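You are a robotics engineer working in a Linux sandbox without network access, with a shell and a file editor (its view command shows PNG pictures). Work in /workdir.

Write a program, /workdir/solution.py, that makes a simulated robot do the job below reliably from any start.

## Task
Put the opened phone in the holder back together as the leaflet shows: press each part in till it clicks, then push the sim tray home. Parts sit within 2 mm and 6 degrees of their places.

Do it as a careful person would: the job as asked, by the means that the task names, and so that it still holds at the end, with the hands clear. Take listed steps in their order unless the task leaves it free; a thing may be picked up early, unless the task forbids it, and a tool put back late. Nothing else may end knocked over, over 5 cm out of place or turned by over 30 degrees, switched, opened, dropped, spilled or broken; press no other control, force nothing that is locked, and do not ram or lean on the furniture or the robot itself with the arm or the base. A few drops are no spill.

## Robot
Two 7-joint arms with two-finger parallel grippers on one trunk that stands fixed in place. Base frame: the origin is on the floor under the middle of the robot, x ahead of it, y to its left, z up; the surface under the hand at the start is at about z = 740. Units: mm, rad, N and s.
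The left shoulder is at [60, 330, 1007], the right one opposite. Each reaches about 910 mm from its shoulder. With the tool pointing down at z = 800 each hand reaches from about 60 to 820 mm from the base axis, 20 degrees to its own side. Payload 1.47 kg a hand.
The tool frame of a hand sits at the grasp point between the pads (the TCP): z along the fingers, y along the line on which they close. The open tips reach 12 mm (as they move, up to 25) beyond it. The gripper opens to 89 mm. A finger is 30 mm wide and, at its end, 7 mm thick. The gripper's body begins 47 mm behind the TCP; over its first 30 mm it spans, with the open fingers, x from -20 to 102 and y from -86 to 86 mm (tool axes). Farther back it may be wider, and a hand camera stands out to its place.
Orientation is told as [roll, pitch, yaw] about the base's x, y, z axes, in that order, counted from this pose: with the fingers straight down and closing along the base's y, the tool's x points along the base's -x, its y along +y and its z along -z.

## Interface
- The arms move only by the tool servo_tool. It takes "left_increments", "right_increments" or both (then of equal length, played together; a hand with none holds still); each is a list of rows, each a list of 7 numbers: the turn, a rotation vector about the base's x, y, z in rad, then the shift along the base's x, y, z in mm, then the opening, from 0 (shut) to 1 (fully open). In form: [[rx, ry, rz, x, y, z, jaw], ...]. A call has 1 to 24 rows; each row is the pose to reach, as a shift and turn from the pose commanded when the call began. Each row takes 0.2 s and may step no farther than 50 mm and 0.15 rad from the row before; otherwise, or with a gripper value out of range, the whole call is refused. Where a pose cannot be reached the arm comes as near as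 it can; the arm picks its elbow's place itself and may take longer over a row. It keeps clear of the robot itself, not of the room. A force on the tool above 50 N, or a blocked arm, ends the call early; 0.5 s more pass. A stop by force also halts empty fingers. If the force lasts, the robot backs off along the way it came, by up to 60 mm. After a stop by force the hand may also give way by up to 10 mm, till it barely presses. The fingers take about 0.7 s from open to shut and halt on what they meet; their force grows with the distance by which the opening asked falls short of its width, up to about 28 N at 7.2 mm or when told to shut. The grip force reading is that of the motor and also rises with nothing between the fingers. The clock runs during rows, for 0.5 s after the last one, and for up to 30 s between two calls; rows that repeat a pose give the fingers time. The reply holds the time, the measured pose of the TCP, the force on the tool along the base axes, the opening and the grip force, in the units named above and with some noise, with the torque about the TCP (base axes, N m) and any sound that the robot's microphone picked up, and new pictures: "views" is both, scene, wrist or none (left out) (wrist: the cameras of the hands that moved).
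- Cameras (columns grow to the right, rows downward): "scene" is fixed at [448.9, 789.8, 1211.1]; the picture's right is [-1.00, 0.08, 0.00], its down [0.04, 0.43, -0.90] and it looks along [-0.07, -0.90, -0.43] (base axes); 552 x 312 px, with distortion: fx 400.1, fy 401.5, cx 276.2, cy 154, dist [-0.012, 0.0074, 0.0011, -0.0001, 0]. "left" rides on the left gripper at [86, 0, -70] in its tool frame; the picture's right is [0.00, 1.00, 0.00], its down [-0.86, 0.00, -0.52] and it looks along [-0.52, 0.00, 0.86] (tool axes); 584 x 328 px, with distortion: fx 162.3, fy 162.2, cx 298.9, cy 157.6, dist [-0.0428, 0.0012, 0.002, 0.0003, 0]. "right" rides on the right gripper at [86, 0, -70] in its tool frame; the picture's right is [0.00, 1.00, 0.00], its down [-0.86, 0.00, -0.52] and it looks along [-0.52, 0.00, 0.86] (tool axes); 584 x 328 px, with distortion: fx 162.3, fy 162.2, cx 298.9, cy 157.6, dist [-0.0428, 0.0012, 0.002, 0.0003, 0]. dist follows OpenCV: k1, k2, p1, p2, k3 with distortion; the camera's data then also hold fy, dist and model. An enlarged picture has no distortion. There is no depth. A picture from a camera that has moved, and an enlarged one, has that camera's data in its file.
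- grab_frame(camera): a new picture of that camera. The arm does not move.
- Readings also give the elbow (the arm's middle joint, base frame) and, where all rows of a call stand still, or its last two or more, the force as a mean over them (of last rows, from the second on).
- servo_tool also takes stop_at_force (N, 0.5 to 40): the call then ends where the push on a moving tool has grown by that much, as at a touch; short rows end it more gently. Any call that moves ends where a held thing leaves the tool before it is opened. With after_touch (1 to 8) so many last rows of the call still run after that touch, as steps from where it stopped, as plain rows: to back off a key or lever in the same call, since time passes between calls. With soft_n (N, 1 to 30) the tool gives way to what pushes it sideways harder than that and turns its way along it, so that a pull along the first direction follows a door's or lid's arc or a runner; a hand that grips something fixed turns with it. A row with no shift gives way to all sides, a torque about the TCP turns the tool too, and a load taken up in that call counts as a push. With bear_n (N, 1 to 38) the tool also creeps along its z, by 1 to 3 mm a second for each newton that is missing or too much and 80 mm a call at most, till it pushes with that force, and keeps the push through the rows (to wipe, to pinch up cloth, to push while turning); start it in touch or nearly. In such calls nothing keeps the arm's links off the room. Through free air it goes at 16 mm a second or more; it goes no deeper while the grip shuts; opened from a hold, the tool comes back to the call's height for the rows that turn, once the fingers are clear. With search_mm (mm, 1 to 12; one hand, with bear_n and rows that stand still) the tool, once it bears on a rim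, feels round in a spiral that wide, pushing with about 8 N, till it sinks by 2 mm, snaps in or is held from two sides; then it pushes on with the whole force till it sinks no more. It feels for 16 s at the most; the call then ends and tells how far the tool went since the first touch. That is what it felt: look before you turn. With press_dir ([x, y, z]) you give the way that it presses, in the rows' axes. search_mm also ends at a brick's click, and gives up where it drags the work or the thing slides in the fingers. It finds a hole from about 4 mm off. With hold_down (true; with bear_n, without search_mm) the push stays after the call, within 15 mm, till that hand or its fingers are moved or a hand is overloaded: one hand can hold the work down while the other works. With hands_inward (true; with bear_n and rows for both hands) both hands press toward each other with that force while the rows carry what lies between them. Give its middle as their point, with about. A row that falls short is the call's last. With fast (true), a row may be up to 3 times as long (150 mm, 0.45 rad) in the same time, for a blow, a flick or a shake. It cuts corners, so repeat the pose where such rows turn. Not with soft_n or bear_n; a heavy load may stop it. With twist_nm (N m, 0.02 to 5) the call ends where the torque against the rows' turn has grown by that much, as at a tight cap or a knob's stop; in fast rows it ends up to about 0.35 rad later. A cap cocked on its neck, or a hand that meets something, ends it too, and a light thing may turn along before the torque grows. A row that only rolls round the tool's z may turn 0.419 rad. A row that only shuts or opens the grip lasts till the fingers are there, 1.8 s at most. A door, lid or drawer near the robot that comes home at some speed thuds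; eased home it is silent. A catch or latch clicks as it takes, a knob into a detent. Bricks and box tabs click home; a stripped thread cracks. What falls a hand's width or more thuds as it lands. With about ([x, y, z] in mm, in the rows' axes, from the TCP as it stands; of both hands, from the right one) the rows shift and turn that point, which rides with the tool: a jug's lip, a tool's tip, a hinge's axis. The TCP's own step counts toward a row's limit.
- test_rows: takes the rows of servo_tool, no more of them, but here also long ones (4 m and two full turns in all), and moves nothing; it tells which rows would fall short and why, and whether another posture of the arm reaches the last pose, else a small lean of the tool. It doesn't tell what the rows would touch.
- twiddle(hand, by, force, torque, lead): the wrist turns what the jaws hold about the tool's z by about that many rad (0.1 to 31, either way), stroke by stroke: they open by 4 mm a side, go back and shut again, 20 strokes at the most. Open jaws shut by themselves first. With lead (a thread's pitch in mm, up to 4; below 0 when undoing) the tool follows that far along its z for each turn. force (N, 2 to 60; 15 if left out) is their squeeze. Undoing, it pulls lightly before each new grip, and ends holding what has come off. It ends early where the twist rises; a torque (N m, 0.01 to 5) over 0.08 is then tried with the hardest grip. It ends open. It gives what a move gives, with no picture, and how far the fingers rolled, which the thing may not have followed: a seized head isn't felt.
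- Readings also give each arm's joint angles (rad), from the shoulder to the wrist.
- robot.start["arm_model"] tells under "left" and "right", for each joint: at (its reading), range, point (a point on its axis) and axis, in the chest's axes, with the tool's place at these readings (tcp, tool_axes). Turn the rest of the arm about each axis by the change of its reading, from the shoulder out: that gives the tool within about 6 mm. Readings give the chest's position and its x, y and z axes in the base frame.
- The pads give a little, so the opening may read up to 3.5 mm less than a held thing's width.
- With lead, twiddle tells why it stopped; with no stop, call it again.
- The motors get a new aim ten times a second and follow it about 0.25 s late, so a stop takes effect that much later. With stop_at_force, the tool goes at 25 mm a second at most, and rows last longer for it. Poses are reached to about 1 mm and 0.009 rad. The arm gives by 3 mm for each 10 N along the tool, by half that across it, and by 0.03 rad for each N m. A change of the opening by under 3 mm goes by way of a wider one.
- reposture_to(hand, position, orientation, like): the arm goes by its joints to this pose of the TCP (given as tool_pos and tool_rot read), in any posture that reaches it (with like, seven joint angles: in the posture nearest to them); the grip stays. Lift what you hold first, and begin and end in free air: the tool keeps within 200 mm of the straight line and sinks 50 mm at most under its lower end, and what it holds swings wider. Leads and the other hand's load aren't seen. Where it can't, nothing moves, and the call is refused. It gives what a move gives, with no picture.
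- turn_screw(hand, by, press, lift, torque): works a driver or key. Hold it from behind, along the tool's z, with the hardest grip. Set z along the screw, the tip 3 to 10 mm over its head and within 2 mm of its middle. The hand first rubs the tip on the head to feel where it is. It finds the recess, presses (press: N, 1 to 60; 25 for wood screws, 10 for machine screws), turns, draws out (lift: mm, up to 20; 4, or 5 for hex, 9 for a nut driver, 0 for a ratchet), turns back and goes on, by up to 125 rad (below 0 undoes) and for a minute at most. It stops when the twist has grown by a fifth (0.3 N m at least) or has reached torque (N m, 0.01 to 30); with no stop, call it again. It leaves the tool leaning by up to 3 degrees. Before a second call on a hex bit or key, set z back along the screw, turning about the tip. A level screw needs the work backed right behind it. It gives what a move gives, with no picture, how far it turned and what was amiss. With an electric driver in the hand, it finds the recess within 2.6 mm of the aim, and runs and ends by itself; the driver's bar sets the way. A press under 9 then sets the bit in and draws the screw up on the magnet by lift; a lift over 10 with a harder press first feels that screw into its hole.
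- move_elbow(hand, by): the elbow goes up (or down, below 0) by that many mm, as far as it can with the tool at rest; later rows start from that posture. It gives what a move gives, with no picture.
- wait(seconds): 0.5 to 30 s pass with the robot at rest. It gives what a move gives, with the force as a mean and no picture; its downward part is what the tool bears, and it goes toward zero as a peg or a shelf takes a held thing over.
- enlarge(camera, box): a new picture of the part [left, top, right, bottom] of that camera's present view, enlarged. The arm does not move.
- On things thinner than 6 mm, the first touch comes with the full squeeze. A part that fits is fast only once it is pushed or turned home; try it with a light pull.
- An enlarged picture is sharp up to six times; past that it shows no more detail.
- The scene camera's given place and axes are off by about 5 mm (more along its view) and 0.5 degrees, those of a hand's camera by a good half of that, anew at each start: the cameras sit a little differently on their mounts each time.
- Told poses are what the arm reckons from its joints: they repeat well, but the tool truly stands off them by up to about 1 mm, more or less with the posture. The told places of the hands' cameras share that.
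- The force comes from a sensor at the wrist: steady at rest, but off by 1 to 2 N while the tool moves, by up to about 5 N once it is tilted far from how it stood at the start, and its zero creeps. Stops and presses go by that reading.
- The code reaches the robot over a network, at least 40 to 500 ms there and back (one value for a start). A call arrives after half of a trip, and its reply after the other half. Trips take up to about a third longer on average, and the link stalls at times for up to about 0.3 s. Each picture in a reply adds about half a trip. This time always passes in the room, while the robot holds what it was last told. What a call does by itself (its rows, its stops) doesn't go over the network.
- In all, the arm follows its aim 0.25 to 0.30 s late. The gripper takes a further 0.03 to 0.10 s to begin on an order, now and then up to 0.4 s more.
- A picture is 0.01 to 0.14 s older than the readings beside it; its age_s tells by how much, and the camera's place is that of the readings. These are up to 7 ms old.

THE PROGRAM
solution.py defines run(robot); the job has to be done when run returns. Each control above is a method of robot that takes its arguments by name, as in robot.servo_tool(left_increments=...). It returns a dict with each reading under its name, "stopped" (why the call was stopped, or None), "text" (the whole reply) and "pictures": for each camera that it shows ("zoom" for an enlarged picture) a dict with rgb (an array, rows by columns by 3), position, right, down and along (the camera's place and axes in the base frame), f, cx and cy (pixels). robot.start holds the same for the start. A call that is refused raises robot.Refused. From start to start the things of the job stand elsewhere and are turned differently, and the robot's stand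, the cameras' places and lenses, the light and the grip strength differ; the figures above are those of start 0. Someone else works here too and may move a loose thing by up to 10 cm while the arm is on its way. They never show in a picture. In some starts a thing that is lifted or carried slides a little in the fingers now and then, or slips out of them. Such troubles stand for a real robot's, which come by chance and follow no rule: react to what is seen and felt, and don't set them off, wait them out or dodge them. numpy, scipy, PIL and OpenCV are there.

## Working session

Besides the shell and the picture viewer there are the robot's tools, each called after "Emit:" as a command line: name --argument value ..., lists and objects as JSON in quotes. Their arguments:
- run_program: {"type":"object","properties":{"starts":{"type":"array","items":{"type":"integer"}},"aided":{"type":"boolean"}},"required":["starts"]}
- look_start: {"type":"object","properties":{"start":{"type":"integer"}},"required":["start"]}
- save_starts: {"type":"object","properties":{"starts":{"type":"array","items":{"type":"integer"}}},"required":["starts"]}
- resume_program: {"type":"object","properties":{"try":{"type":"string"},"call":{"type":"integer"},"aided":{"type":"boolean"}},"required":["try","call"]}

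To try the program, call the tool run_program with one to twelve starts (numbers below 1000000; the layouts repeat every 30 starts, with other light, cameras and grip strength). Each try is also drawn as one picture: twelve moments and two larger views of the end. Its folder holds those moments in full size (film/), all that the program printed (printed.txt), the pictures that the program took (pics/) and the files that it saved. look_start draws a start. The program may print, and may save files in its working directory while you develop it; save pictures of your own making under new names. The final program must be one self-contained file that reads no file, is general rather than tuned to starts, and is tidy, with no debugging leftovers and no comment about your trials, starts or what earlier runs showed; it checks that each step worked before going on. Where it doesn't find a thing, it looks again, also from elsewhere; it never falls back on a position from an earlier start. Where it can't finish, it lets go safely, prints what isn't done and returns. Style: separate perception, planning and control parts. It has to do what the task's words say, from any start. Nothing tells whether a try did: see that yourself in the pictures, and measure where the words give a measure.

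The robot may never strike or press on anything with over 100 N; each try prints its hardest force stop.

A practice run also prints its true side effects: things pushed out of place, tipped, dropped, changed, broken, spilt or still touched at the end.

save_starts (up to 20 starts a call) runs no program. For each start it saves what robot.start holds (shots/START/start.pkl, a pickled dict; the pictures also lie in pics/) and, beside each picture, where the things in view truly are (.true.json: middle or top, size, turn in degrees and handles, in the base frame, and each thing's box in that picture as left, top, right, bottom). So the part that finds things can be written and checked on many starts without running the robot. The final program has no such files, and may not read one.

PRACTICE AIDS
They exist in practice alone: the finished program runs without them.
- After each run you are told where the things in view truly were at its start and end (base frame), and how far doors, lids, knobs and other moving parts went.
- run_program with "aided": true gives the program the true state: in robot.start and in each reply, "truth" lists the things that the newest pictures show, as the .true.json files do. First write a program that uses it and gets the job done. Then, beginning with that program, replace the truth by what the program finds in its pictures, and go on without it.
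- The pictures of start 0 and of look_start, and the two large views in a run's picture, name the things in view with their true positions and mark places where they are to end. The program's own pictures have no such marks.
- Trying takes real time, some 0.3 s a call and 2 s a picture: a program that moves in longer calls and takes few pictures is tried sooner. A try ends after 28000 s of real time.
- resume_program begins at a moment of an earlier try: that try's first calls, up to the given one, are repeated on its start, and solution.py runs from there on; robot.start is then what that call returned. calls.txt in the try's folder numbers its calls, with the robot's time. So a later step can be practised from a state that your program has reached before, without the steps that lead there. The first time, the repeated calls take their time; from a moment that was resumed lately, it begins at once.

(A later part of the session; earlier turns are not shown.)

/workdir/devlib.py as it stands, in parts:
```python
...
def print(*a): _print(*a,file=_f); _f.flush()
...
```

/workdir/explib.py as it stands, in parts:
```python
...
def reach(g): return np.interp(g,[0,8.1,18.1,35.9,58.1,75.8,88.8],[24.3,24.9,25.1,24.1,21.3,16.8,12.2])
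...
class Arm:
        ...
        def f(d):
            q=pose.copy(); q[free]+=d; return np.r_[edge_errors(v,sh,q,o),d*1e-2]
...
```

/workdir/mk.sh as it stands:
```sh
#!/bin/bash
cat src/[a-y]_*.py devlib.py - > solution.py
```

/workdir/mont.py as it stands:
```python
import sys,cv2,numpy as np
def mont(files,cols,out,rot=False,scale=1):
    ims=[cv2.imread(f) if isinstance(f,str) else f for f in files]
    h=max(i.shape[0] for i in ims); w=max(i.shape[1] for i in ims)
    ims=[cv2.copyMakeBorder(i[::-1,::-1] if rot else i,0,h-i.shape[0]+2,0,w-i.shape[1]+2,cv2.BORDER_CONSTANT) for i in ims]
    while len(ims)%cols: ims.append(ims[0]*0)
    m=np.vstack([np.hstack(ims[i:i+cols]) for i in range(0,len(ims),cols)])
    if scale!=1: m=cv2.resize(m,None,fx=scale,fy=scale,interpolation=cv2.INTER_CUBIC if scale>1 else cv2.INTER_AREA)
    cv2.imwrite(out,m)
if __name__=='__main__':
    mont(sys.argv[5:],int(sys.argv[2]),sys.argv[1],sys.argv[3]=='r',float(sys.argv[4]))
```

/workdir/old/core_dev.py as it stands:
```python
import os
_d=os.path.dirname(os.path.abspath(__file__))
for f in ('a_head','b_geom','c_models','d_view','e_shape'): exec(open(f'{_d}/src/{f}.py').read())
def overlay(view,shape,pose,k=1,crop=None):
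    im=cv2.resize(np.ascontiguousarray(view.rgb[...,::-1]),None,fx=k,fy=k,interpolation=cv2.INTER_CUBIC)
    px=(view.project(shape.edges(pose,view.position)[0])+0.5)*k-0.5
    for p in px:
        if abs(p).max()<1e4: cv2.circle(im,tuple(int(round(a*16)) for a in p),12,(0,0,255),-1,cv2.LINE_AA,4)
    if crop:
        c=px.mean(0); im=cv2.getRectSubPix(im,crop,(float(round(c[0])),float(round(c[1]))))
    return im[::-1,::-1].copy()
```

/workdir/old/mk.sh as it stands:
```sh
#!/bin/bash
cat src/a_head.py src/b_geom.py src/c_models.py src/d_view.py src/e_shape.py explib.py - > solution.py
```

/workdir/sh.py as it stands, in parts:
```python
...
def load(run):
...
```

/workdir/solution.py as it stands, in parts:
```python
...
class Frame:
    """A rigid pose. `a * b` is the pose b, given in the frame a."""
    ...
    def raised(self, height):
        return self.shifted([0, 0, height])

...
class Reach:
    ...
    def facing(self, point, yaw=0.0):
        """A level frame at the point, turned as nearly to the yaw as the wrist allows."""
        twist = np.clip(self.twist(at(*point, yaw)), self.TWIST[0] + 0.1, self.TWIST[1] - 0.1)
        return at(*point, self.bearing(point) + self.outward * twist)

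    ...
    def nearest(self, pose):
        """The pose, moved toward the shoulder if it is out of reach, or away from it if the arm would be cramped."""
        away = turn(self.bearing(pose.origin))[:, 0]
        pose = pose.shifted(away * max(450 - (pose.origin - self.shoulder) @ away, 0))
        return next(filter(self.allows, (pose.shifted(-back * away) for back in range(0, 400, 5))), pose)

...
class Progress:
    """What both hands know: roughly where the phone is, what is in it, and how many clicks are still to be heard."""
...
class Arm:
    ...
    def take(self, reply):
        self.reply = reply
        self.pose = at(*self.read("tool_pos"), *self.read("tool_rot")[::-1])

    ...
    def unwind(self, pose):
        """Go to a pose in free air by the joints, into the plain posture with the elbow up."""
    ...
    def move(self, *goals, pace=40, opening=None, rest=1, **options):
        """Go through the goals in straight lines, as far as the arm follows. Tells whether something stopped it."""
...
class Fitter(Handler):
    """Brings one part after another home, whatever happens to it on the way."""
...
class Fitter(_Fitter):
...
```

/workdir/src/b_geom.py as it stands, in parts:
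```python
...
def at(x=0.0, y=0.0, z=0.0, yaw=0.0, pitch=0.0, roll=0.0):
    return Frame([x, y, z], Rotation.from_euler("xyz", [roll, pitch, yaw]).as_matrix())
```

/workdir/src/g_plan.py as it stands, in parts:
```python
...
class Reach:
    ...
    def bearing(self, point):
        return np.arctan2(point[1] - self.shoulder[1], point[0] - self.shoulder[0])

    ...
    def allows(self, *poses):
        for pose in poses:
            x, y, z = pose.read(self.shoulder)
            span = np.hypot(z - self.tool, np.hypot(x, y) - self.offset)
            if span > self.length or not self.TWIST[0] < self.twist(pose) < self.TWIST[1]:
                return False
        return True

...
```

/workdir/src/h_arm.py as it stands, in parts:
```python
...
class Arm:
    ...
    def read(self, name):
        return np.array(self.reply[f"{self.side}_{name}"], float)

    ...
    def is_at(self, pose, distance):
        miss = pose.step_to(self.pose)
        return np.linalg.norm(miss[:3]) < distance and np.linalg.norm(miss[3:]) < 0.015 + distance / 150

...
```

View /workdir/pics/a.png

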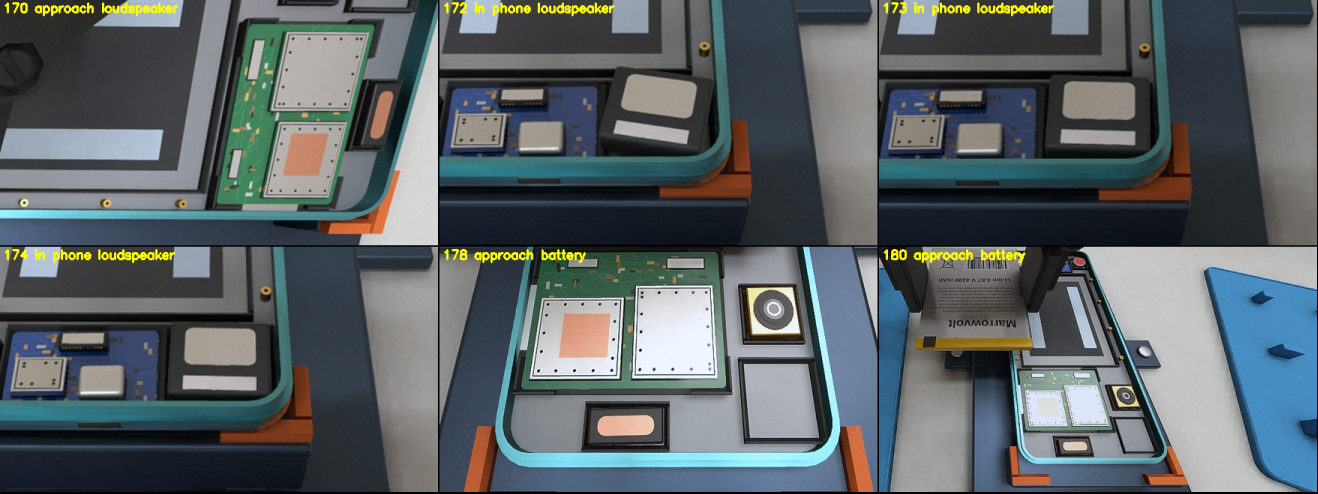

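```bash
cd /workdir && cat > sd.py <<'E'
# leaned set-downs in the phone: per part the touch heights, sounds, landing
import glob,re,sys
rows=[]
for d in sorted(sum((glob.glob(f'runs/{p}*') for p in sys.argv[1:]),[])):
    L=[re.sub(' +',' ',l) for l in open(d+'/notes.txt',errors='ignore').read().splitlines()]; part=None; cur=None
    for l in L:
        if l.startswith('====='): part=l[6:].rsplit(' ',1)[0]; cur=None
        elif l.startswith('* pinch ') and 'short' not in l:
            cur=None
            if 'None' not in l:
                n=re.findall(r'-?\d+\.?\d*',l); cur=[part,d[-3:],'lean%.0f'%float(n[1]),[],0]; rows.append(cur)
        elif cur:
            if l.startswith('down'): cur[3].append(l.split()[-1][:3])
            elif 'heard' in l: cur[3].append(l.split('heard:')[1].strip()[:12])
            elif l.startswith('in phone'): cur[3].append(l[l.index('['):l.index(']')+1]) if not cur[4] else 0; cur[4]=1
            elif l.startswith('* dragged'): cur[3].append('dr')
            elif l.startswith('press'): cur[3].append('P')
            elif l.startswith('RETRY'): cur[3].append('<'+l[-14:]+'>'); cur=None
for r in sorted(rows,key=lambda r:r[0]):
    if r[3] and r[0] not in('ribbon','cover','sim tray') and 'purpose' not in r[3][0]: print(r[0][:6],r[1],r[2],*r[3])
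E
python sd.py 052
```

```text
batter 450 lean48 3.4 3.5 3.5 3.1 [ 0.9 -0.3 -0.5 -0.3 1.4 -0.3] snap P
batter 453 lean48 2.0 2.5 [ 1. -0.1 -0.5 -0.5 1.3 -0.1] snap P
batter 455 lean48 4.6 4.8 4.7 [ 0.7 -0.1 -0.6 -0.3 1. 0. ] snap P
batter 459 lean48 5.7 5.9 5.8 6.5 [-0. 0.7 -0.5 -0.2 1.3 -1.2] snap P
batter 470 lean38 1.8 1.8 1.7 1.8 pop [ 0.8 0. 0.2 -0.2 0.6 -0.3] snap P P P P snap P
batter 473 lean48 2.5 2.6 2.5 2.6 [ 0.3 -0.3 -0.5 -0.1 0.4 -0.1] snap P
batter 477 lean49 6.1 6.0 6.0 6.2 [-2.8 3.1 0.5 0. 2.3 -1.6] snap dr P
chargi 450 lean48 4.2 4.1 4.2 [-0.3 0.7 0.1 0.2 -0.7 -1.7] snap P
chargi 453 lean48 4.6 4.4 [ 1.1 -0.4 0.1 -0.4 -0.5 -0.8] snap P
chargi 457 lean38 <in the fingers>
chargi 457 lean38 pop 3.2 4.0 3.0 [-0.1 0.6 0.1 -0.1 -0.6 0.8] snap P P P P P P P P P P P P P P P P <does not click>
chargi 457 lean30 <their way down>
chargi 457 lean38 <in the fingers>
chargi 459 lean48 4.1 4.1 [-0.3 0.6 0.1 -0.2 -0.6 0.4] snap P
chargi 462 lean48 6.5 [ 0.5 -0.3 0.1 0. -0.2 0.8] snap P
chargi 470 lean48 4.0 [-0.1 0.6 0.1 0.5 -0.8 0.6] snap P
chargi 473 lean48 3.9 4.4 4.0 4.0 [-0.4 -0.2 0. 0.3 -0.8 -0.7] snap P
chargi 477 lean48 7.0 6.7 6.7 6.7 [-0. 0.4 0.1 -0.1 -0.8 -0.9] snap P
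earpie 450 lean48 2.4 [ 0.2 -0.2 0.3 0.2 2.9 -0.4] snap P
earpie 451 lean48 4.7 [ 0.3 -0.2 0. -1. -1.8 1.8] snap P
earpie 453 lean48 5.6 5.4 5.5 5.6 [ 0.4 0.1 0.1 0.2 -1.7 -1. ] snap P
earpie 457 lean48 8.8 8.6 8.5 8.5 [-0.5 3.7 0. 8.7 1.5 4.3] snap dr P
earpie 459 lean48 6.2 6.4 [-0.1 -0.1 0.1 -0.7 0.4 2.4] snap P
earpie 462 lean48 2.6 [-0.7 -0. 0.2 -0.3 1.9 1.5] snap P
earpie 467 lean48 7.0 [ 0.3 0.1 0.1 -0.5 -1.4 0.4] snap P
earpie 477 lean48 1.7 1.9 1.7 [ 0.2 0.2 0.3 0.2 1.1 -0.5] snap P
large  451 lean48 4.2 4.5 5.1 4.8 [ 0.1 -0.1 -0. -0.5 -0.8 0.9] snap P
large  453 lean48 4.8 4.6 4.6 [-0. -0.2 0.1 -0.4 0. 2. ] snap P
large  457 lean48 4.4 3.7 4.0 4.3 [-0. -0.8 0.1 -0.4 0.1 1. ] snap P
large  467 lean48 5.0 [ 0.2 -0.1 0.1 -0.3 0.2 -2.1] snap P
large  477 lean48 7.2 [ 0.6 -0.3 0.1 -0.4 -0.4 -0.3] snap P
loudsp 453 lean48 5.3 [ 0.2 0. 0.2 0.1 -0.3 0.1] snap P
loudsp 457 lean48 6.2 5.9 [0.2 0.5 0. 0. 0. 0.5] snap P
loudsp 459 lean49 6.6 6.8 [ 0.4 -0.6 0.3 -0. -0.4 -0.5] snap P
loudsp 462 lean48 5.5 5.5 5.3 7.1 [ -0.5 0.5 0.2 -0.9 -1.7 -10.6] dr snap dr P
loudsp 464 lean49 6.2 [-0.6 0.1 0.2 0.2 -0.1 -1. ] snap P
loudsp 470 lean1 4.8 [ 0.8 -0.2 0.2 0.2 -0.1 -0.5] snap P
loudsp 477 lean48 4.6 7.4 [-0.8 0.4 0.3 1.1 -0.7 0.7] snap P
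main b 450 lean48 3.5 3.6 3.6 3.8 [-0.2 0.3 0.2 0.3 -0.2 -0.1] snap P
main b 451 lean48 snap 0.8 [ 0.1 0.3 0.3 0.2 -0.3 0.1] < nothing there>
main b 453 lean48 3.7 [-0.1 -0.1 0.2 0.1 -0.3 0.3] snap P
main b 459 lean48 <ft the fingers>
main b 459 lean38 snap 0.1 [-0.1 0.2 -0.1 0.1 -0. -0.2] P
main b 464 lean48 3.4 [ 0.2 0.2 0.2 0.3 -0.4 -0.3] snap P
main b 470 lean48 6.4 [-0.1 -0. 0.1 0.1 -0.1 -0. ] snap P
main b 473 lean48 3.0 3.0 2.8 [-0.1 0. 0.2 0.2 -0.1 -0. ] snap P
main b 477 lean48 <in the fingers>
main b 477 lean48 7.6 [-0.2 0.3 0.3 -0.3 0.3 -1.8] snap P
shield 450 lean40 2.6 1.1 [-0.3 0.2 0.1 -0.2 0.3 -1.3] snap P
shield 455 lean48 1.4 [ 1.4 1.6 0.2 -0.1 -0.3 0.2] P P P <does not click>
shield 455 lean38 2.7 1.8 2.8 1.9 [ 1.7 1.9 0.3 -0.2 -0.4 0.4] snap dr P
shield 473 lean50 <in the fingers>
shield 473 lean49 2.8 [-0.5 0.5 0.3 -0. -0.2 0.9] snap P
shield 477 lean38 pop pop <in the fingers>
small  450 lean48 2.3 2.6 0.3 pop snap 1.4 pop [ 0.3 -0.1 0. 0.3 0. 1.1] snap P snap P
small  451 lean48 3.3 4.0 pop snap [-0. -0.2 -0. -0.2 -0.1 2. ] snap P
small  455 lean48 2.1 pop snap 3.3 4.1 3.2 pop [-0.1 0.1 0. -0.1 0.1 0.3] snap P snap P
small  459 lean48 < not get there>
small  459 lean48 1.4 pop 1.6 1.3 [ 0. -0.1 0.1 -0.2 -0.1 -0.7] snap P P P P P P P <does not click>
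small  464 lean48 5.2 4.5 5.1 [ 0.1 -0.1 0. 0.1 0.1 0.5] snap P
small  467 lean56 4.3 4.0 4.2 4.3 [-0.4 0. 0.1 0.2 0.8 -0.3] snap P
small  470 lean48 pop 4.3 [-0. -0. 0.1 0. -0.3 -1. ] snap P P P P P P P <does not click>
small  473 lean48 pop 3.9 snap 3.1 pop snap 6.7 1.6 [ 0.5 0.1 -0.1 -0.7 -0.3 0.4] snap P
vibrat 450 lean48 1.0 0.6 [ 0.1 0.2 -0. 0.1 -0.1 -3.8] snap P
vibrat 453 lean48 0.4 [ 0.7 0.1 -0. 0.1 0.1 0.2] snap P
vibrat 457 lean48 1.0 [-0.1 -0.3 -0. 0.1 -0.5 2.1] snap P
vibrat 459 lean48 5.5 5.1 5.3 [ 0.7 -0.7 0. 0.1 -0.2 5.2] snap P
vibrat 462 lean48 6.2 [-1. 0. -0. 0.2 0.4 -1.7] snap P
vibrat 467 lean48 <ft the fingers>
vibrat 467 lean48 <in the fingers>
vibrat 467 lean51 <in the fingers>
vibrat 470 lean48 3.8 [ 1.1 0.4 -0. 0.2 0.1 1.3] snap P
vibrat 473 lean48 3.9 [ 0.2 -0.8 -0. 0.2 0.3 1.6] snap P
vibrat 477 lean48 2.0 1.8 2.5 2.1 [ 0.3 0.7 -0. -0.2 -0.2 -9.2] snap P
```

```bash
cd /workdir && python dd.py 052 | cut -c1-330
```

```text
## 052_start450
  small cam 199 D f180 p lay p lay f0 p
  earpiece 149 lay STOOD f90 p lay f0 p
  vibration 464 <r in the fingers> <r in the fingers> f0 p D f0 p D f180 sh f180 p lay slip f180 p lay p lay f0 p
  charging  147 D f0 p lay f0 p
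  ribbon 444 f67 sh f60 sh f128! <cannot get at it> <where to be seen> f59 sh f178 p slip f180 p lay f1 p slip f1 p
  cover None D f11 sh f3 p <m to lay it down> f3 sh f3 p <m to lay it down> f3 p
  easy: 3
## 052_start451
  main boar 100 D f0 p <lt nothing there>
  large cam 205 D f180 p lay p lay f0 p
  small cam 178 lay STOOD f90 p lay f0 p
  vibration 424 D f180 <cannot get at it> f180 <cannot get at it> f180 <cannot get at it> f180 <cannot get at it> f180 <cannot get at it> f179 <cannot get at it> f180 <cannot get at it> f178 <cannot get at it> f180 <cannot get at it> f180 <cannot get at it> f180 <cannot get at it> f180 <cannot get at it> f180 <cannot get at it> 
  charging  242 <lt nothing there> <lt nothing there> f0 <lt nothing there> <lt nothing there> <lt nothing there> f0 <lt nothing there> dr <lt nothing there> <lt nothing there> f0
  ribbon 305 lay FLIP f180 p <y in the fingers> f180 p lay f1 p slip f1 p slip f1 p slip f1 p slip f1 sh f1 p
  easy: 1
## 052_start453
  large cam 188 D f180 p lay p lay f0 p
  small cam 518 lay STOOD <where to be seen> <where to be seen> FAIL
  vibration 147 D f3 p D f0 p
  loudspeak 197 D f179 p lay p lay f0 p
  cover 408 D f4 sh <it is stuck> f0 sh <it is stuck> f0 sh f4 sh f8 sh <it is stuck> f6 sh <it is stuck> f8 sh f7 sh <it is stuck> f2 p lay <es not get there> lay f12 p
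  easy: 4
## 052_start455
  small cam 194 lay STOOD f91 p lay f0 p
  vibration 522 D f179 p D <where to be seen> <where to be seen> FAIL
  ribbon 351 lay FLIP f1 p <y in the fingers> f0 p <y in the fingers> f0 p <y in the fingers> f180 p lay f173 p lay f1 p
  shield 141 D f0 p <t does not click> <t does not click> f0 p dr
  cover 153 D f13 sh f12 sh f16 p
  easy: 1
## 052_start457
  large cam 372 lay STOOD f90 p lay f180 p lay f89 p lay f2 p
  earpiece 120 D f0 p dr
  vibration 256 D f96 p D f2 p
  charging  879 D f174 p lay f0 p <y in the fingers> f0 p <t does not click> dr dr dr <t does not click> f0 p <n their way down> dr dr dr dr <t does not click> dr dr dr dr <t does not click> f2 dr <t does not click> dr dr dr dr <t does not click> f0 p <y in the fingers> dr dr dr dr
  ribbon None D f1 p slip f0 p <y in the fingers> f0 p slip
  easy: 1
## 052_start459
  main boar 146 D f0 p slip f0 p
  small cam 769 lay STOOD f90 p lay f0 p <es not get there> lay f0 p <t does not click> dr dr dr dr <t does not click> f0 sh <t does not click> dr dr dr dr <t does not click> f0 sh <t does not click> dr dr <t does not click> f0 sh <t does not click> FAIL
  vibration 591 <r in the fingers> D f97 p D <where to be seen> f180 sh f179 p lay p lay f0 p
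  ribbon None lay FLIP f1 p slip
  easy: 4
## 052_start462
  large cam 495 D f177 <cannot get at it> f180 <cannot get at it> f180 <cannot get at it> f180 <cannot get at it> f177 <cannot get at it> f177 <cannot get at it> f180 <cannot get at it> f178 p <m to lay it down> f177 <cannot get at it> f180 <cannot get at it> f180 <cannot get at it> f180 <cannot get at it> f180 <cannot get at it
  earpiece 325 lay STOOD f90 p lay f0 p
  vibration 201 D f179 p slip f179 p D f1 p
  loudspeak 132 D f0 p dr dr
  ribbon 202 lay FLIP f180 p lay f0 p <y in the fingers> f1 p <y in the fingers> f1 p <y in the fingers> f0 p <lt nothing there>
  sim tray None D f11 p
  easy: 2
## 052_start464
  small cam 325 lay STOOD f93 p lay f179 p lay p lay f0 sh f0 p
  vibration 445 D f179 p D <where to be seen> <where to be seen> FAIL
  shield 297 D f17 sh f15 sh f14 <cannot get at it> f14 <cannot get at it> f13 <cannot get at it> f13 <cannot get at it> f13 <cannot get at it> f13 <cannot get at it> f13 <cannot get at it> f13 <cannot get at it> f13 <cannot get at it> f13 <cannot get at it> f13 <cannot get at it> FAIL
  sim tray None f180 p slip f180 p slip f180 p slip
  easy: 3
## 052_start467
  large cam 382 lay STOOD f180! <cannot get at it> f90 p lay f1 p
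  vibration 1271 D f179 p D f173 p lay p lay f0 p slip f47 <cannot get at it> f132 p <y in the fingers> f134 <cannot get at it> f48 sh f133 sh f46 p <y in the fingers> f47 p <y in the fingers> f177 dr f177 dr FAIL
  easy: 2
## 052_start470
  small cam 649 lay STOOD f178 p <es not get there> f178 p <es not get there> f178 p <es not get there> f178 <cannot get at it> f178 p lay p lay f179 p lay f90 p lay f0 p <t does not click> dr dr dr dr
  vibration 347 D f4 p D f155 <cannot get at it> f156 p slip f180 <cannot get at it> f180 p lay p lay f0 p
  ribbon 127 lay FLIP f180 p lay f0 p
  shield None f179 p slip f180 p D f170 p <y in the fingers> f169 sh f170 p <y in the fingers> f171 p slip f170 p
  easy: 4
## 052_start473
  vibration 287 D f146 sh f180 p D f97 sh f180 sh f0 p
  ribbon 172 lay FLIP f180 p lay f0 p
  shield 164 D f15 p <y in the fingers> f10 p
  sim tray None D f0 p
  easy: 3
## 052_start477
  main boar 253 D f3 p <y in the fingers> lay f0 p
  earpiece 165 lay STOOD f90 p lay f0 p
  vibration 245 D f0 p D f1 p
  loudspeak 308 f178 p lay <es not get there> lay f143 p lay f0 p
  battery 134 D f9 p dr
  ribbon 384 lay FLIP f180 p lay f0 p <y in the fingers> f0 p <y in the fingers> f0 p <y in the fingers> f0 p <y in the fingers> f0 sh f0 p <t does not click> <t does not click> f2 p slip f1 p <n their way down> FAIL
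  shield None <lt nothing there> <lt nothing there> f3 p <y in the fingers> <lt nothing there> <lt nothing there> f0 p
  easy: 2
```

```bash
cd /workdir && sed -n '262,292p' runs/052_start477/notes.txt | sed 's/  */ /g' | cut -c1-170 | awk 'NR<12 || NR>22'; grep -h -c "unwinding" runs/052_*/notes.txt | tr '\n' ' '; grep -h "unwinding" runs/052_*/notes.txt | sed 's/  */ /g' | cut -c1-150 | head -40; python - <<'E'
import pickle
s=pickle.load(open('/workdir/shots/0/start.pkl','rb'))
m=s['arm_model']['left']
for k in m: print(k,m[k])
E
```

```text
* both loudspeaker [624.7 266.9 749. -17.3] s0.68 c0.99 8.93 2.28
* found [-36.82 216.75 6.68] tilt 178 err [-0. -0. 1.] true tilt 180 1019s
* pinch 20 56.01 [609.98 271.94 770.55 163.24] to None
before grip loudspeaker [0.1 0.4 0. 0. 0. 0. ] s0.87 c1.00 #118
* pinch short by -0.03 slack 2.15
grip 20.10 11.1 122
* lay down [733.95 285.43 763.27 71.89] 90.01 90.01 hand [727.5 265.37 779.66 72.18] 31.76
 ! None [-7.96 53.54 13.98 -0.33 0.42 0.87] 20.10 [-0.35 0.96 0.98 1.59 1.64 -0.93 -3.05]
* unwinding [-0.35 0.96 0.98 1.59 1.64 -0.93 -3.05] [-7.96 53.54 13.98 -0.33 0.42 0.87]
 ! None [ 4.43 18.86 -31.06 0. -0. 0. ] 20.10 [-0.38 1. 1.05 1.58 1.59 -0.98 -3.06]
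 ! None [-27.01 53.92 -17.15 -0.33 0.42 0.87] 20.10 [-0.38 1. 1.05 1.59 1.59 -0.98 -3.06]
 ! None [ 4.7 54.51 32.43 -0.33 0.42 0.87] 20.10 [-0.39 0.99 1.06 1.59 1.6 -0.98 -3.06]
 ! None [ -12.01 111.12 -161.65 -0.45 -0.46 1.92] 88.90 [-0.39 1.02 1.07 1.59 1.56 -0.99 -3.06]
* unwinding [-0.39 1.02 1.07 1.59 1.56 -0.99 -3.06] [ -12.01 111.12 -161.65 -0.45 -0.46 1.92]
 ! None [ 3.59 18.39 -30.74 -0. 0. -0. ] 88.90 [-0.38 0.99 1.04 1.58 1.6 -0.97 -3.07]
hunt loudspeaker #119
mat [-1.2 0.6 -0. -0. 0. 0.1] s1.00 c0.85
blot 1.14 [732.33 316.49 749.05]
blot 1.06 [628.3 163.4 749.05]
blot 1.00 [683.93 287.28 749.05]
2 1 4 2 0 3 0 1 7 9 1 3 * unwinding [ 2.67 -0.08 -2.09 1.96 -0.07 1.15 -2.53] [ 0.44 0.05 0.2 -0. 0. 0. ]
* unwinding [ 2.36 -1. -1.38 2.42 1.54 -1.29 -3.06] [-22.62 3.79 -80. 0.42 -0.4 -1.4 ]
* unwinding [ 0.5 1.45 -1.46 0.53 -1.73 -1.57 2.36] [ 9.02 1.5 0.45 -0.04 0.04 -0.27]
* unwinding [-1.85 -0.89 2.56 3.03 0.39 -1.43 0.78] [ -1.7 -120.14 -1.68 -0.1 0.01 0.03]
* unwinding [-2.22 -0.53 2.77 3.11 0.34 -1.44 0.39] [ -35.85 -102.33 17.3 -0.09 0. 0.02]
* unwinding [-0.86 1.02 1.81 2.44 1.56 -1.29 -3.06] [-54.39 -35.71 -73.16 0.43 -0.38 -1.46]
* unwinding [-0.07 1.39 1.54 1.45 1.61 -1.54 -3.06] [-0.67 -1.43 5. -0.19 0.14 -1.83]
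* unwinding [ 0.53 1.26 -0.18 0.46 -2.7 -1.3 0.94] [ 1.02 4.18 4.59 -0.29 0.08 0.54]
* unwinding [ 2.77 -0.7 -1.94 1.47 -0.65 1.41 -2.29] [ 0.53 1.08 -0.03 -0. 0. -0. ]
* unwinding [ 0.42 1.4 -0.19 0.41 -2.19 -1.08 1.81] [24.79 -1.22 27.41 -0.09 -0.09 0.14]
* unwinding [ 0.53 1.34 -0.66 0.51 -1.73 -1.23 1.7 ] [ 32.97 -231.09 88.72 -1.18 -0.04 1.19]
* unwinding [ 0.53 1.41 -0.9 0.44 -1.6 -1.38 1.54] [ -29.31 -34.22 -151.23 -0.51 0.48 1.39]
* unwinding [ 0.65 1.27 0.5 0.47 2.57 -1.39 -2.26] [-0.29 -0.11 -0.22 0. 0.11 0. ]
* unwinding [ 0.19 1.15 1.18 1.42 1.54 -1.25 -3.06] [-4.97 0.71 6.3 -0.41 -0.39 1.57]
* unwinding [ 2.31 1.44 -1.37 2.43 0.96 0.71 0.96] [ 0.54 0.14 0.72 0. 0. -0. ]
* unwinding [ 2.72 -1.25 -1.31 1.49 -1.26 1.84 -2. ] [-0.15 -0.52 0.39 0. 0. -0. ]
* unwinding [ 2.68 -0.86 -1.67 1.52 -0.85 1.53 -2.14] [-0.25 0.38 4.29 -0. 0. -0. ]
* unwinding [ 2.37 -1.44 -1.26 2.95 -1.24 1.5 -0.41] [ 0.62 -0.6 -0.51 0. -0. -0. ]
* unwinding [ 2.36 -0.38 -1.8 2.58 0.13 1.24 -3.06] [-0.04 -0.59 0.4 0. -0. -0. ]
* unwinding [ 2.77 -0.59 -1.99 1.56 -0.55 1.35 -2.31] [-0.65 0.38 -0.31 -0. 0. -0.01]
* unwinding [-1.38 -1.67 1.49 2.93 -0.97 -1.39 1.37] [-6.88 0.85 -4.1 0.11 -0.37 -0.62]
* unwinding [-1.38 -1.66 1.49 2.93 -0.98 -1.38 1.38] [-6.73 0.14 -3.39 0.11 -0.38 -0.62]
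* unwinding [-1.37 -1.77 1.51 2.94 -0.92 -1.44 1.49] [-6.16 1.15 -2.76 0.09 -0.35 -0.57]
* unwinding [-2.97 -1.12 3.05 1.06 -3. -1.66 1.45] [ 5.16 11.74 10.64 -0.28 -0.35 1.36]
* unwinding [ 2.84 -1.14 -1.76 1.71 -1.15 1.34 -1.83] [ 0.73 -0.21 0.24 -0. 0.01 -0. ]
* unwinding [-2.42 -0.72 2.74 1.75 0.52 1.84 -3.04] [ 0.97 0.11 0.2 -0.01 -0. 0.01]
* unwinding [-2.56 0.61 2.68 3.13 -0.96 0.39 -2.11] [ 0.06 -0.1 -0.93 0. 0.01 0. ]
* unwinding [-0.39 1.05 1.57 2.04 1.61 -1.56 -3.06] [ -4.72 17.65 -72.38 0.19 -0.5 -1.54]
* unwinding [ 2.38 -0.57 -2.03 2.13 -0.3 1.03 0.96] [-0.88 -0.05 0.17 -0. -0. -0. ]
* unwinding [-2.29 -0.72 2.66 1.03 0.31 1.45 -2.69] [0.37 0.22 0.29 0. 0. 0. ]
* unwinding [-0.35 0.96 0.98 1.59 1.64 -0.93 -3.05] [-7.96 53.54 13.98 -0.33 0.42 0.87]
* unwinding [-0.38 1. 1.05 1.59 1.59 -0.98 -3.06] [-6.01 53.92 16.77 -0.33 0.42 0.87]
* unwinding [-0.39 1.02 1.07 1.59 1.56 -0.99 -3.06] [ -12.01 111.12 -161.65 -0.45 -0.46 1.92]
at [1.37462, -0.38589, -0.96656, 2.13558, -0.33266, 1.25035, -2.5885]
range [[-3.05433, 3.05433], [-2.02458, 2.05949], [-3.05433, 3.05433], [-0.05236, 3.15905], [-3.05433, 3.05433], [-1.65806, 3.10669], [-3.05433, 3.05433]]
point [[60.0, 330.0, 0.0], [60.0, 330.0, 0.0], [38.5, 438.2, 271.4], [86.3, 419.5, 282.7], [395.8, 258.3, 244.2], [395.8, 258.3, 244.2], [460.5, 218.4, 147.2]]
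axis [[0.0, 0.0, -1.0], [0.9808, 0.195, 0.0], [0.0734, -0.3692, -0.9264], [0.4086, 0.8585, -0.3098], [-0.8077, 0.4982, 0.3153], [0.5249, 0.8511, 0.0], [0.0003, -0.0002, 1.0]]
slides [False, False, False, False, False, False, False]
tcp [460.5, 218.5, -2.6]
tool_axes [[-1.0, -0.0005, 0.0003], [-0.0005, 1.0, 0.0002], [-0.0003, 0.0002, -1.0]]
```

```bash
cd /workdir && cat > tail_u.py <<'E'
def fk(start,side,q):
    m=start['arm_model'][side]; F=Frame([0,0,0],np.eye(3))
    for p,a,q0,qq in zip(m['point'],m['axis'],m['at'],q):
        R=Rotation.from_rotvec(np.array(a)*(qq-q0)).as_matrix(); F=F*Frame(np.array(p)-R@p,R)
    T=F*Frame(m['tcp'],np.array(m['tool_axes']).T@np.diag([-1,1,-1]))
    return Frame(start['chest position'],np.array(start['chest axes']).T)*T
BAD=[[-0.35,0.96,0.98,1.59,1.64,-0.93,-3.0],[2.36,-1,-1.38,2.42,1.54,-1.29,-3.0],[0.5,1.45,-1.46,0.53,-1.73,-1.57,2.36],[-0.86,1.02,1.81,2.44,1.56,-1.29,-3.0],[0.53,1.26,-0.18,0.46,-2.7,-1.3,0.94],[0.42,1.4,-0.19,0.41,-2.19,-1.08,1.81],[0.19,1.15,1.18,1.42,1.54,-1.25,-3.0]]
def run(robot):
    pr=Progress(); h=Fitter(robot,'left',pr); a=h.arm
    def rep(pose,like):
        try: r=robot.reposture_to(hand='left',position=pose.origin.tolist(),orientation=Rotation.from_matrix(pose.axes).as_euler('xyz').tolist(),like=[float(x) for x in like]); a.take(r); a.aim=a.pose; return 'ok'
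        except robot.Refused as e: return str(e)[:230]
    def tryu(name,pose):
        try: a.unwind(pose); _print('   ',name,'ok',a.read('joint angles')); return True
        except Trouble as e: _print('   ',name,str(e)[24:200])
    for q in BAD:
        P=fk(robot.start,'left',q); P=P.raised(max(0,900-P.origin[2]))
        tryu('home',h.rest)
        r=rep(P,q)
        if r!='ok':
            for z in (60,120):
                r=rep(P.raised(z),q)
                if r=='ok': a.move(P); break
        _print(P.origin,np.degrees([P.yaw,P.tilt]),r,a.read('joint angles'))
        if a.read('joint angles')[5]>0: continue
        up=a.reach.nearest(a.reach.facing(P.origin,P.yaw))
        tryu('same',P) or tryu('upright',up) or tryu('upright+60',up.raised(60)) or tryu('rest',h.rest)
E
(cat tail_u.py) | ./mk.sh; python -c "import ast;ast.parse(open('solution.py').read())"
```

```text
(no output)
```

Emit:
run_program --starts '[480]' --aided true

```text
start 480: the program ran to its end; ended at 46 s after 20 calls; force stops 0; side effects: none; picture: runs/053_start480/film.png
truly, at the start (base frame, mm): loaded sim tray middle [342.0, -291.0, 755.0], turned -69.0 degrees; green main board middle [481.0, 265.0, 755.0], turned -80.0 degrees; large silver camera middle [493.0, 196.0, 757.0], turned -80.0 degrees; small gold camera middle [503.0, 142.0, 756.0], turned -80.0 degrees; black earpiece middle [444.0, 131.0, 756.0], turned -80.0 degrees; blue charging board middle [363.0, 243.0, 756.0], turned -80.0 degrees; grey loudspeaker middle [375.0, 175.0, 756.0], turned -80.0 degrees; silver phone battery middle [480.0, -243.0, 756.0], turned -69.0 degrees; orange ribbon link middle [425.0, 234.0, 754.0], turned 10.0 degrees; black board shield middle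 [398.0, -274.0, 755.0], turned -69.0 degrees; teal back cover middle [468.0, -376.0, 759.0], turned -69.0 degrees; opened teal phone middle [460.0, -50.0, 772.0], turned -90.0 degrees; blue small parts mat middle [432.0, 200.0, 747.0], turned -80.0 degrees; blue large parts mat middle [450.0, -327.0, 750.0], turned -69.0 degrees; phone leaflet middle [788.0, 52.0, 873.0], turned -99.0 degrees
truly, at the end (base frame, mm): loaded sim tray middle [342.0, -291.0, 755.0], turned -69.0 degrees; green main board middle [481.0, 265.0, 755.0], turned -80.0 degrees; large silver camera middle [493.0, 196.0, 757.0], turned -80.0 degrees; small gold camera middle [503.0, 142.0, 756.0], turned -80.0 degrees; black earpiece middle [444.0, 131.0, 756.0], turned -80.0 degrees; blue charging board middle [363.0, 243.0, 756.0], turned -80.0 degrees; grey loudspeaker middle [375.0, 175.0, 756.0], turned -80.0 degrees; silver phone battery middle [480.0, -243.0, 756.0], turned -69.0 degrees; orange ribbon link middle [425.0, 234.0, 754.0], turned 10.0 degrees; black board shield middle [398.0, -274.0, 755.0], turned -69.0 degrees; teal back cover middle [468.0, -376.0, 759.0], turned -69.0 degrees; opened teal phone middle [460.0, -50.0, 772.0], turned -90.0 degrees; blue small parts mat middle [432.0, 200.0, 747.0], turned -80.0 degrees; blue large parts mat middle [450.0, -327.0, 750.0], turned -69.0 degrees; phone leaflet middle [788.0, 52.0, 873.0], turned -99.0 degrees
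    home ok [-0.44  0.15  0.2   2.04 -0.04  0.96 -2.81]
[670.   270.25 900.  ] [118.66  31.29] ok [ 0.84  0.39 -0.73  2.09  0.08  0.26 -0.93]
    home ok [-0.43  0.14  0.19  2.04 -0.03  0.96 -2.82]
[458.87 187.36 900.01] [86.35 30.39] ok [ 2.36 -1.02 -1.38  2.42  1.53 -1.31 -3.  ]
    same ok [ 0.52 -0.28 -0.23  2.72 -0.78  0.24 -0.63]
    home ok [-0.41  0.15  0.17  2.04 -0.03  0.96 -2.82]
[620.09 167.74 900.  ] [136.76   2.83] ok [-0.29  0.51  0.7   1.7  -0.4   1.03 -0.21]
    home ok [-0.48  0.15  0.25  2.04 -0.04  0.96 -2.81]
[457.4  204.32 905.95] [89.24 30.13] ok [-0.88  0.97  1.81  2.44  1.58 -1.24 -3.  ]
    same ok [ 0.6  -0.34 -0.36  2.74 -0.77  0.27 -0.65]
    home ok [-0.44  0.14  0.2   2.04 -0.04  0.96 -2.82]
[559.96 -18.06 900.  ] [31.27 16.74] it found no way there; nothing moved [-0.44  0.14  0.2   2.04 -0.04  0.96 -2.82]
    home ok [-0.44  0.14  0.2   2.04 -0.04  0.96 -2.82]
[607.43 -80.21 900.  ] [100.25  43.03] ok [-0.46  1.26  1.37  1.67 -0.93  0.64 -0.45]
    home ok [-0.47  0.14  0.23  2.04 -0.04  0.96 -2.81]
[550.86 -25.54 900.  ] [95.67 28.82] it found no way there; nothing moved [-0.47  0.14  0.23  2.04 -0.04  0.96 -2.81]
```

```bash
cd /workdir && python - <<'E'
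s=open('tail_u.py').read()
s=s[:s.index('BAD=')]+'''
def run(robot):
    pr=Progress(); h=Fitter(robot,'left',pr); a=h.arm; rnd=np.random.default_rng(int(robot.start['pictures']['left']['rgb'].astype(int).sum()))
    def rep(pose,like):
        try: r=robot.reposture_to(hand='left',position=pose.origin.tolist(),orientation=Rotation.from_matrix(pose.axes).as_euler('xyz').tolist(),like=[float(x) for x in like]); a.take(r); a.aim=a.pose; return True
        except robot.Refused as e: return False
    def tryu(pose):
        try: a.unwind(pose); return a.read('joint angles')[5]>0
        except Trouble as e: return False
    n=0
    for k in range(40):
        tryu(h.rest)
        P=at(rnd.uniform(400,680),rnd.uniform(50,330),900); P=at(*P.origin,a.reach.bearing(P.origin)+np.pi+rnd.uniform(-.7,.7),rnd.uniform(.8,1.1))
        G=at(rnd.uniform(450,700),rnd.uniform(-100,330),900,rnd.choice([0,1.5,4.7]),rnd.uniform(0,.6))
        if not a.reach.allows(P,G): continue
        a.move(P); ok=a.is_at(P,5); q1=a.read('joint angles'); a.move(G); q=a.read('joint angles'); n+=1
        if a.is_at(G,5) and q[5]>0 and ok: continue
        up=a.reach.nearest(a.reach.facing(a.pose.origin,a.pose.yaw))
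        def unflip():
            q2=a.read('joint angles'); q2[5]=.5
            return rep(fk(robot.start,'left',q2),q2) and tryu(G)
        res=[nm for nm,f in (('goal',lambda:tryu(G)),('up',lambda:tryu(up.raised(60))),('rest',lambda:tryu(h.rest)),('unflip',unflip)) if a.read('joint angles')[5]==q[5] and f()]
        _print(ok,np.round(P.origin[:2]),np.round(q1[3:],1),np.round(q,1),res)
    _print(n)
'''
open('tail_u.py','w').write(s)
E
(cat tail_u.py) | ./mk.sh
```

```text
(no output)
```

Emit:
run_program --starts '[480,510]' --aided true

```text
start 480: the program ran to its end; ended at 533 s after 159 calls; force stops 0; side effects: none; picture: runs/054_start480/film.png
truly, at the start (base frame, mm): loaded sim tray middle [342.0, -291.0, 755.0], turned -69.0 degrees; green main board middle [481.0, 265.0, 755.0], turned -80.0 degrees; large silver camera middle [493.0, 196.0, 757.0], turned -80.0 degrees; small gold camera middle [503.0, 142.0, 756.0], turned -80.0 degrees; black earpiece middle [444.0, 131.0, 756.0], turned -80.0 degrees; blue charging board middle [363.0, 243.0, 756.0], turned -80.0 degrees; grey loudspeaker middle [375.0, 175.0, 756.0], turned -80.0 degrees; silver phone battery middle [480.0, -243.0, 756.0], turned -69.0 degrees; orange ribbon link middle [425.0, 234.0, 754.0], turned 10.0 degrees; black board shield middle [398.0, -274.0, 755.0], turned -69.0 degrees; teal back cover middle [468.0, -376.0, 759.0], turned -69.0 degrees; opened teal phone middle [460.0, -50.0, 772.0], turned -90.0 degrees; blue small parts mat middle [432.0, 200.0, 747.0], turned -80.0 degrees; blue large parts mat middle [450.0, -327.0, 750.0], turned -69.0 degrees; phone leaflet middle [788.0, 52.0, 873.0], turned -99.0 degrees
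truly, at the end (base frame, mm): loaded sim tray middle [342.0, -291.0, 755.0], turned -69.0 degrees; green main board middle [481.0, 265.0, 755.0], turned -80.0 degrees; large silver camera middle [493.0, 196.0, 757.0], turned -80.0 degrees; small gold camera middle [503.0, 142.0, 756.0], turned -80.0 degrees; black earpiece middle [444.0, 131.0, 756.0], turned -80.0 degrees; blue charging board middle [363.0, 243.0, 756.0], turned -80.0 degrees; grey loudspeaker middle [375.0, 175.0, 756.0], turned -80.0 degrees; silver phone battery middle [480.0, -243.0, 756.0], turned -69.0 degrees; orange ribbon link middle [425.0, 234.0, 754.0], turned 10.0 degrees; black board shield middle [398.0, -274.0, 755.0], turned -69.0 degrees; teal back cover middle [468.0, -376.0, 759.0], turned -69.0 degrees; opened teal phone middle [460.0, -50.0, 772.0], turned -90.0 degrees; phone leaflet middle [788.0, 52.0, 873.0], turned -99.0 degrees; blue large parts mat middle [450.0, -327.0, 750.0], turned -69.0 degrees; blue small parts mat middle [432.0, 200.0, 747.0], turned -80.0 degrees
True [575. 316.] [ 2.4 -1.8  0.3  2. ] [ 0.2  1.1  0.9  0.9 -0.5  1.7 -2.2] ['goal']
True [622. 127.] [ 2.1 -1.6  0.4  2. ] [-0.2  0.2  0.8  2.1  0.3  0.7 -1.2] ['goal']
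True [538.  73.] [ 2.2  2.6  0.1 -2.7] [ 1.8  0.5 -1.2  2.   0.9  0.9 -1.5] []
True [558.  93.] [ 2.3 -2.1  0.7  2.3] [-0.3  0.4  1.   2.1 -1.4  0.8  2.2] ['up']
True [469.  89.] [ 2.7  0.8 -0.5  0.2] [-1.7 -0.3  2.3  2.1  0.6  0.4 -0.9] ['goal']
True [550. 114.] [ 2.3  3.   0.3 -3.1] [ 0.7  1.  -0.2  1.   2.8 -1.5 -1. ] ['goal']
True [420. 164.] [ 2.9  2.8  0.4 -2.6] [ 2.9 -0.8 -2.3  1.4  2.4 -1.3 -0.8] ['goal']
31

start 510: the program ran to its end; ended at 538 s after 153 calls; force stops 0; side effects: none; picture: runs/054_start510/film.png
truly, at the start (base frame, mm): loaded sim tray middle [342.0, -291.0, 755.0], turned -69.0 degrees; green main board middle [481.0, 265.0, 755.0], turned -80.0 degrees; large silver camera middle [493.0, 196.0, 757.0], turned -80.0 degrees; small gold camera middle [503.0, 142.0, 756.0], turned -80.0 degrees; blue charging board middle [363.0, 243.0, 756.0], turned -80.0 degrees; grey loudspeaker middle [375.0, 175.0, 756.0], turned -80.0 degrees; silver phone battery middle [480.0, -243.0, 756.0], turned -69.0 degrees; orange ribbon link middle [425.0, 234.0, 754.0], turned 10.0 degrees; black board shield middle [398.0, -274.0, 755.0], turned -69.0 degrees; teal back cover middle [468.0, -376.0, 759.0], turned -69.0 degrees; opened teal phone middle [460.0, -50.0, 772.0], turned -90.0 degrees; blue small parts mat middle [432.0, 200.0, 747.0], turned -80.0 degrees; blue large parts mat middle [450.0, -327.0, 750.0], turned -69.0 degrees
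truly, at the end (base frame, mm): loaded sim tray middle [342.0, -291.0, 755.0], turned -69.0 degrees; green main board middle [481.0, 265.0, 755.0], turned -80.0 degrees; large silver camera middle [493.0, 196.0, 757.0], turned -80.0 degrees; small gold camera middle [503.0, 142.0, 756.0], turned -80.0 degrees; blue charging board middle [363.0, 243.0, 756.0], turned -80.0 degrees; grey loudspeaker middle [375.0, 175.0, 756.0], turned -80.0 degrees; silver phone battery middle [480.0, -243.0, 756.0], turned -69.0 degrees; orange ribbon link middle [425.0, 234.0, 754.0], turned 10.0 degrees; black board shield middle [398.0, -274.0, 755.0], turned -69.0 degrees; teal back cover middle [468.0, -376.0, 759.0], turned -69.0 degrees; blue small parts mat middle [432.0, 200.0, 747.0], turned -80.0 degrees; phone leaflet middle [788.0, 52.0, 873.0], turned -99.0 degrees; opened teal phone middle [460.0, -50.0, 772.0], turned -90.0 degrees; blue large parts mat middle [450.0, -327.0, 750.0], turned -69.0 degrees
True [625. 291.] [ 2.4  0.8 -0.9 -1.2] [-0.9  0.8  1.4  1.9  2.3 -1.3 -0.8] ['goal']
True [670. 238.] [ 2.   2.5  0.2 -2.7] [ 0.2  1.2  0.4  0.4  2.6 -1.4 -1.8] ['goal']
True [566. 316.] [ 2.3  3.   0.  -2.9] [ 1.   0.8 -0.7  1.4  3.1 -1.3 -1.1] ['goal']
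32
```

```bash
cd /workdir && nproc; ls shots | tr '\n' ' '; cat core_dev.py | head -30; cat ed.py; ls shots/0 shots/0/pics 2>/dev/null; python - <<'E'
import json,glob
f=glob.glob('/workdir/shots/5/**/*.true.json',recursive=True); print(f)
print(json.dumps(json.load(open(f[0])))[:900])
E
```

```text
2
0 1 10 11 12 13 14 15 16 17 18 19 2 20 21 22 23 24 25 26 27 28 29 3 4 5 6 7 8 9 import os,glob,pickle,sys
_d=os.path.dirname(os.path.abspath(__file__))
for f in sorted(glob.glob(_d+'/src/[a-z]_*.py')): exec(compile(open(f).read(),f,'exec'))
np.set_printoptions(precision=2,suppress=True,linewidth=170)
MOUNT0={'left':np.array([3.051,-0.077,6.457,-2.145e-3,0.687e-3,-1.403e-3]),'right':np.array([1.776,-0.923,1.54,-1.965e-3,-0.168e-3,3.888e-3])}
PHONE0={'left':at(460.21,-49.77,770.24,0.001),'right':at(460.03,-51.04,770.3,0.0)}
def overlay(view,shape,pose,k=1,crop=None,text=None):
    im=cv2.resize(np.clip(view.image[...,::-1],0,255).astype(np.uint8),None,fx=k,fy=k,interpolation=cv2.INTER_CUBIC)
    if pose is not None:
        px=(view.project(pose.place(shape.edges(pose.read(view.camera.origin))))+0.5)*k-0.5
        for p in px:
            if abs(p).max()<1e4: cv2.circle(im,tuple(int(round(a*16)) for a in p),12,(0,0,255),-1,cv2.LINE_AA,4)
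        if crop:
            c=px.mean(0); im=cv2.getRectSubPix(im,crop,(float(round(c[0])),float(round(c[1]))))
    im=im[::-1,::-1].copy()
    if text: cv2.putText(im,text,(4,16),0,0.55,(0,255,255),2)
    return im
from mont import mont
def sub(f,a,b,n=1):
    f=f if '/' in f or '.' in f else [x for x in __import__('glob').glob('src/*.py') if x[4]==f][0]
    s=open(f).read(); assert a in s,(f,a); open(f,'w').write(s.replace(a,b,n))
def cut(f,a,b,new):
    f=[x for x in __import__('glob').glob('src/*.py') if x[4]==f][0]; s=open(f).read()
    i=s.index(a); j=s.index(b,i) if b else len(s)
    open(f,'w').write(s[:i]+new+s[j:])
shots/0:
pics
start.pkl

shots/0/pics:
000_left.json
000_left.png
000_left.true.json
000_right.json
000_right.png
000_right.true.json
000_scene.json
000_scene.png
000_scene.true.json
['/workdir/shots/5/pics/000_scene.true.json', '/workdir/shots/5/pics/000_right.true.json', '/workdir/shots/5/pics/000_left.true.json']
{"time_s": 0.0, "things": [{"name": "loaded sim tray", "centre": [499.0, -191.0, 755.0], "size": [27.0, 15.0, 1.0], "yaw": -111.0, "tilt": 0, "foot_top_z": [754.0, 755.0], "box": [299, 184, 310, 189]}, {"name": "green main board", "centre": [683.0, 204.0, 755.0], "size": [46.0, 33.0, 2.0], "yaw": -120.0, "tilt": 0, "foot_top_z": [754.0, 756.0], "box": [121, 235, 151, 250]}, {"name": "large silver camera", "centre": [649.0, 143.0, 757.0], "size": [15.0, 15.0, 5.0], "yaw": -120.0, "tilt": 0, "foot_top_z": [754.0, 759.0], "box": [167, 228, 177, 235]}, {"name": "small gold camera", "centre": [621.0, 95.0, 756.0], "size": [12.0, 12.0, 5.0], "yaw": -120.0, "tilt": 0, "foot_top_z": [754.0, 759.0], "box": [194, 221, 202, 226]}, {"name": "black earpiece", "centre": [569.0, 125.0, 756.0], "size": [16.0, 7.0, 4.0], "yaw": -120.0, "tilt": 0, "foot_top_z":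 [754.0, 758.0], "box": [208, 232, 217, 238]}
```

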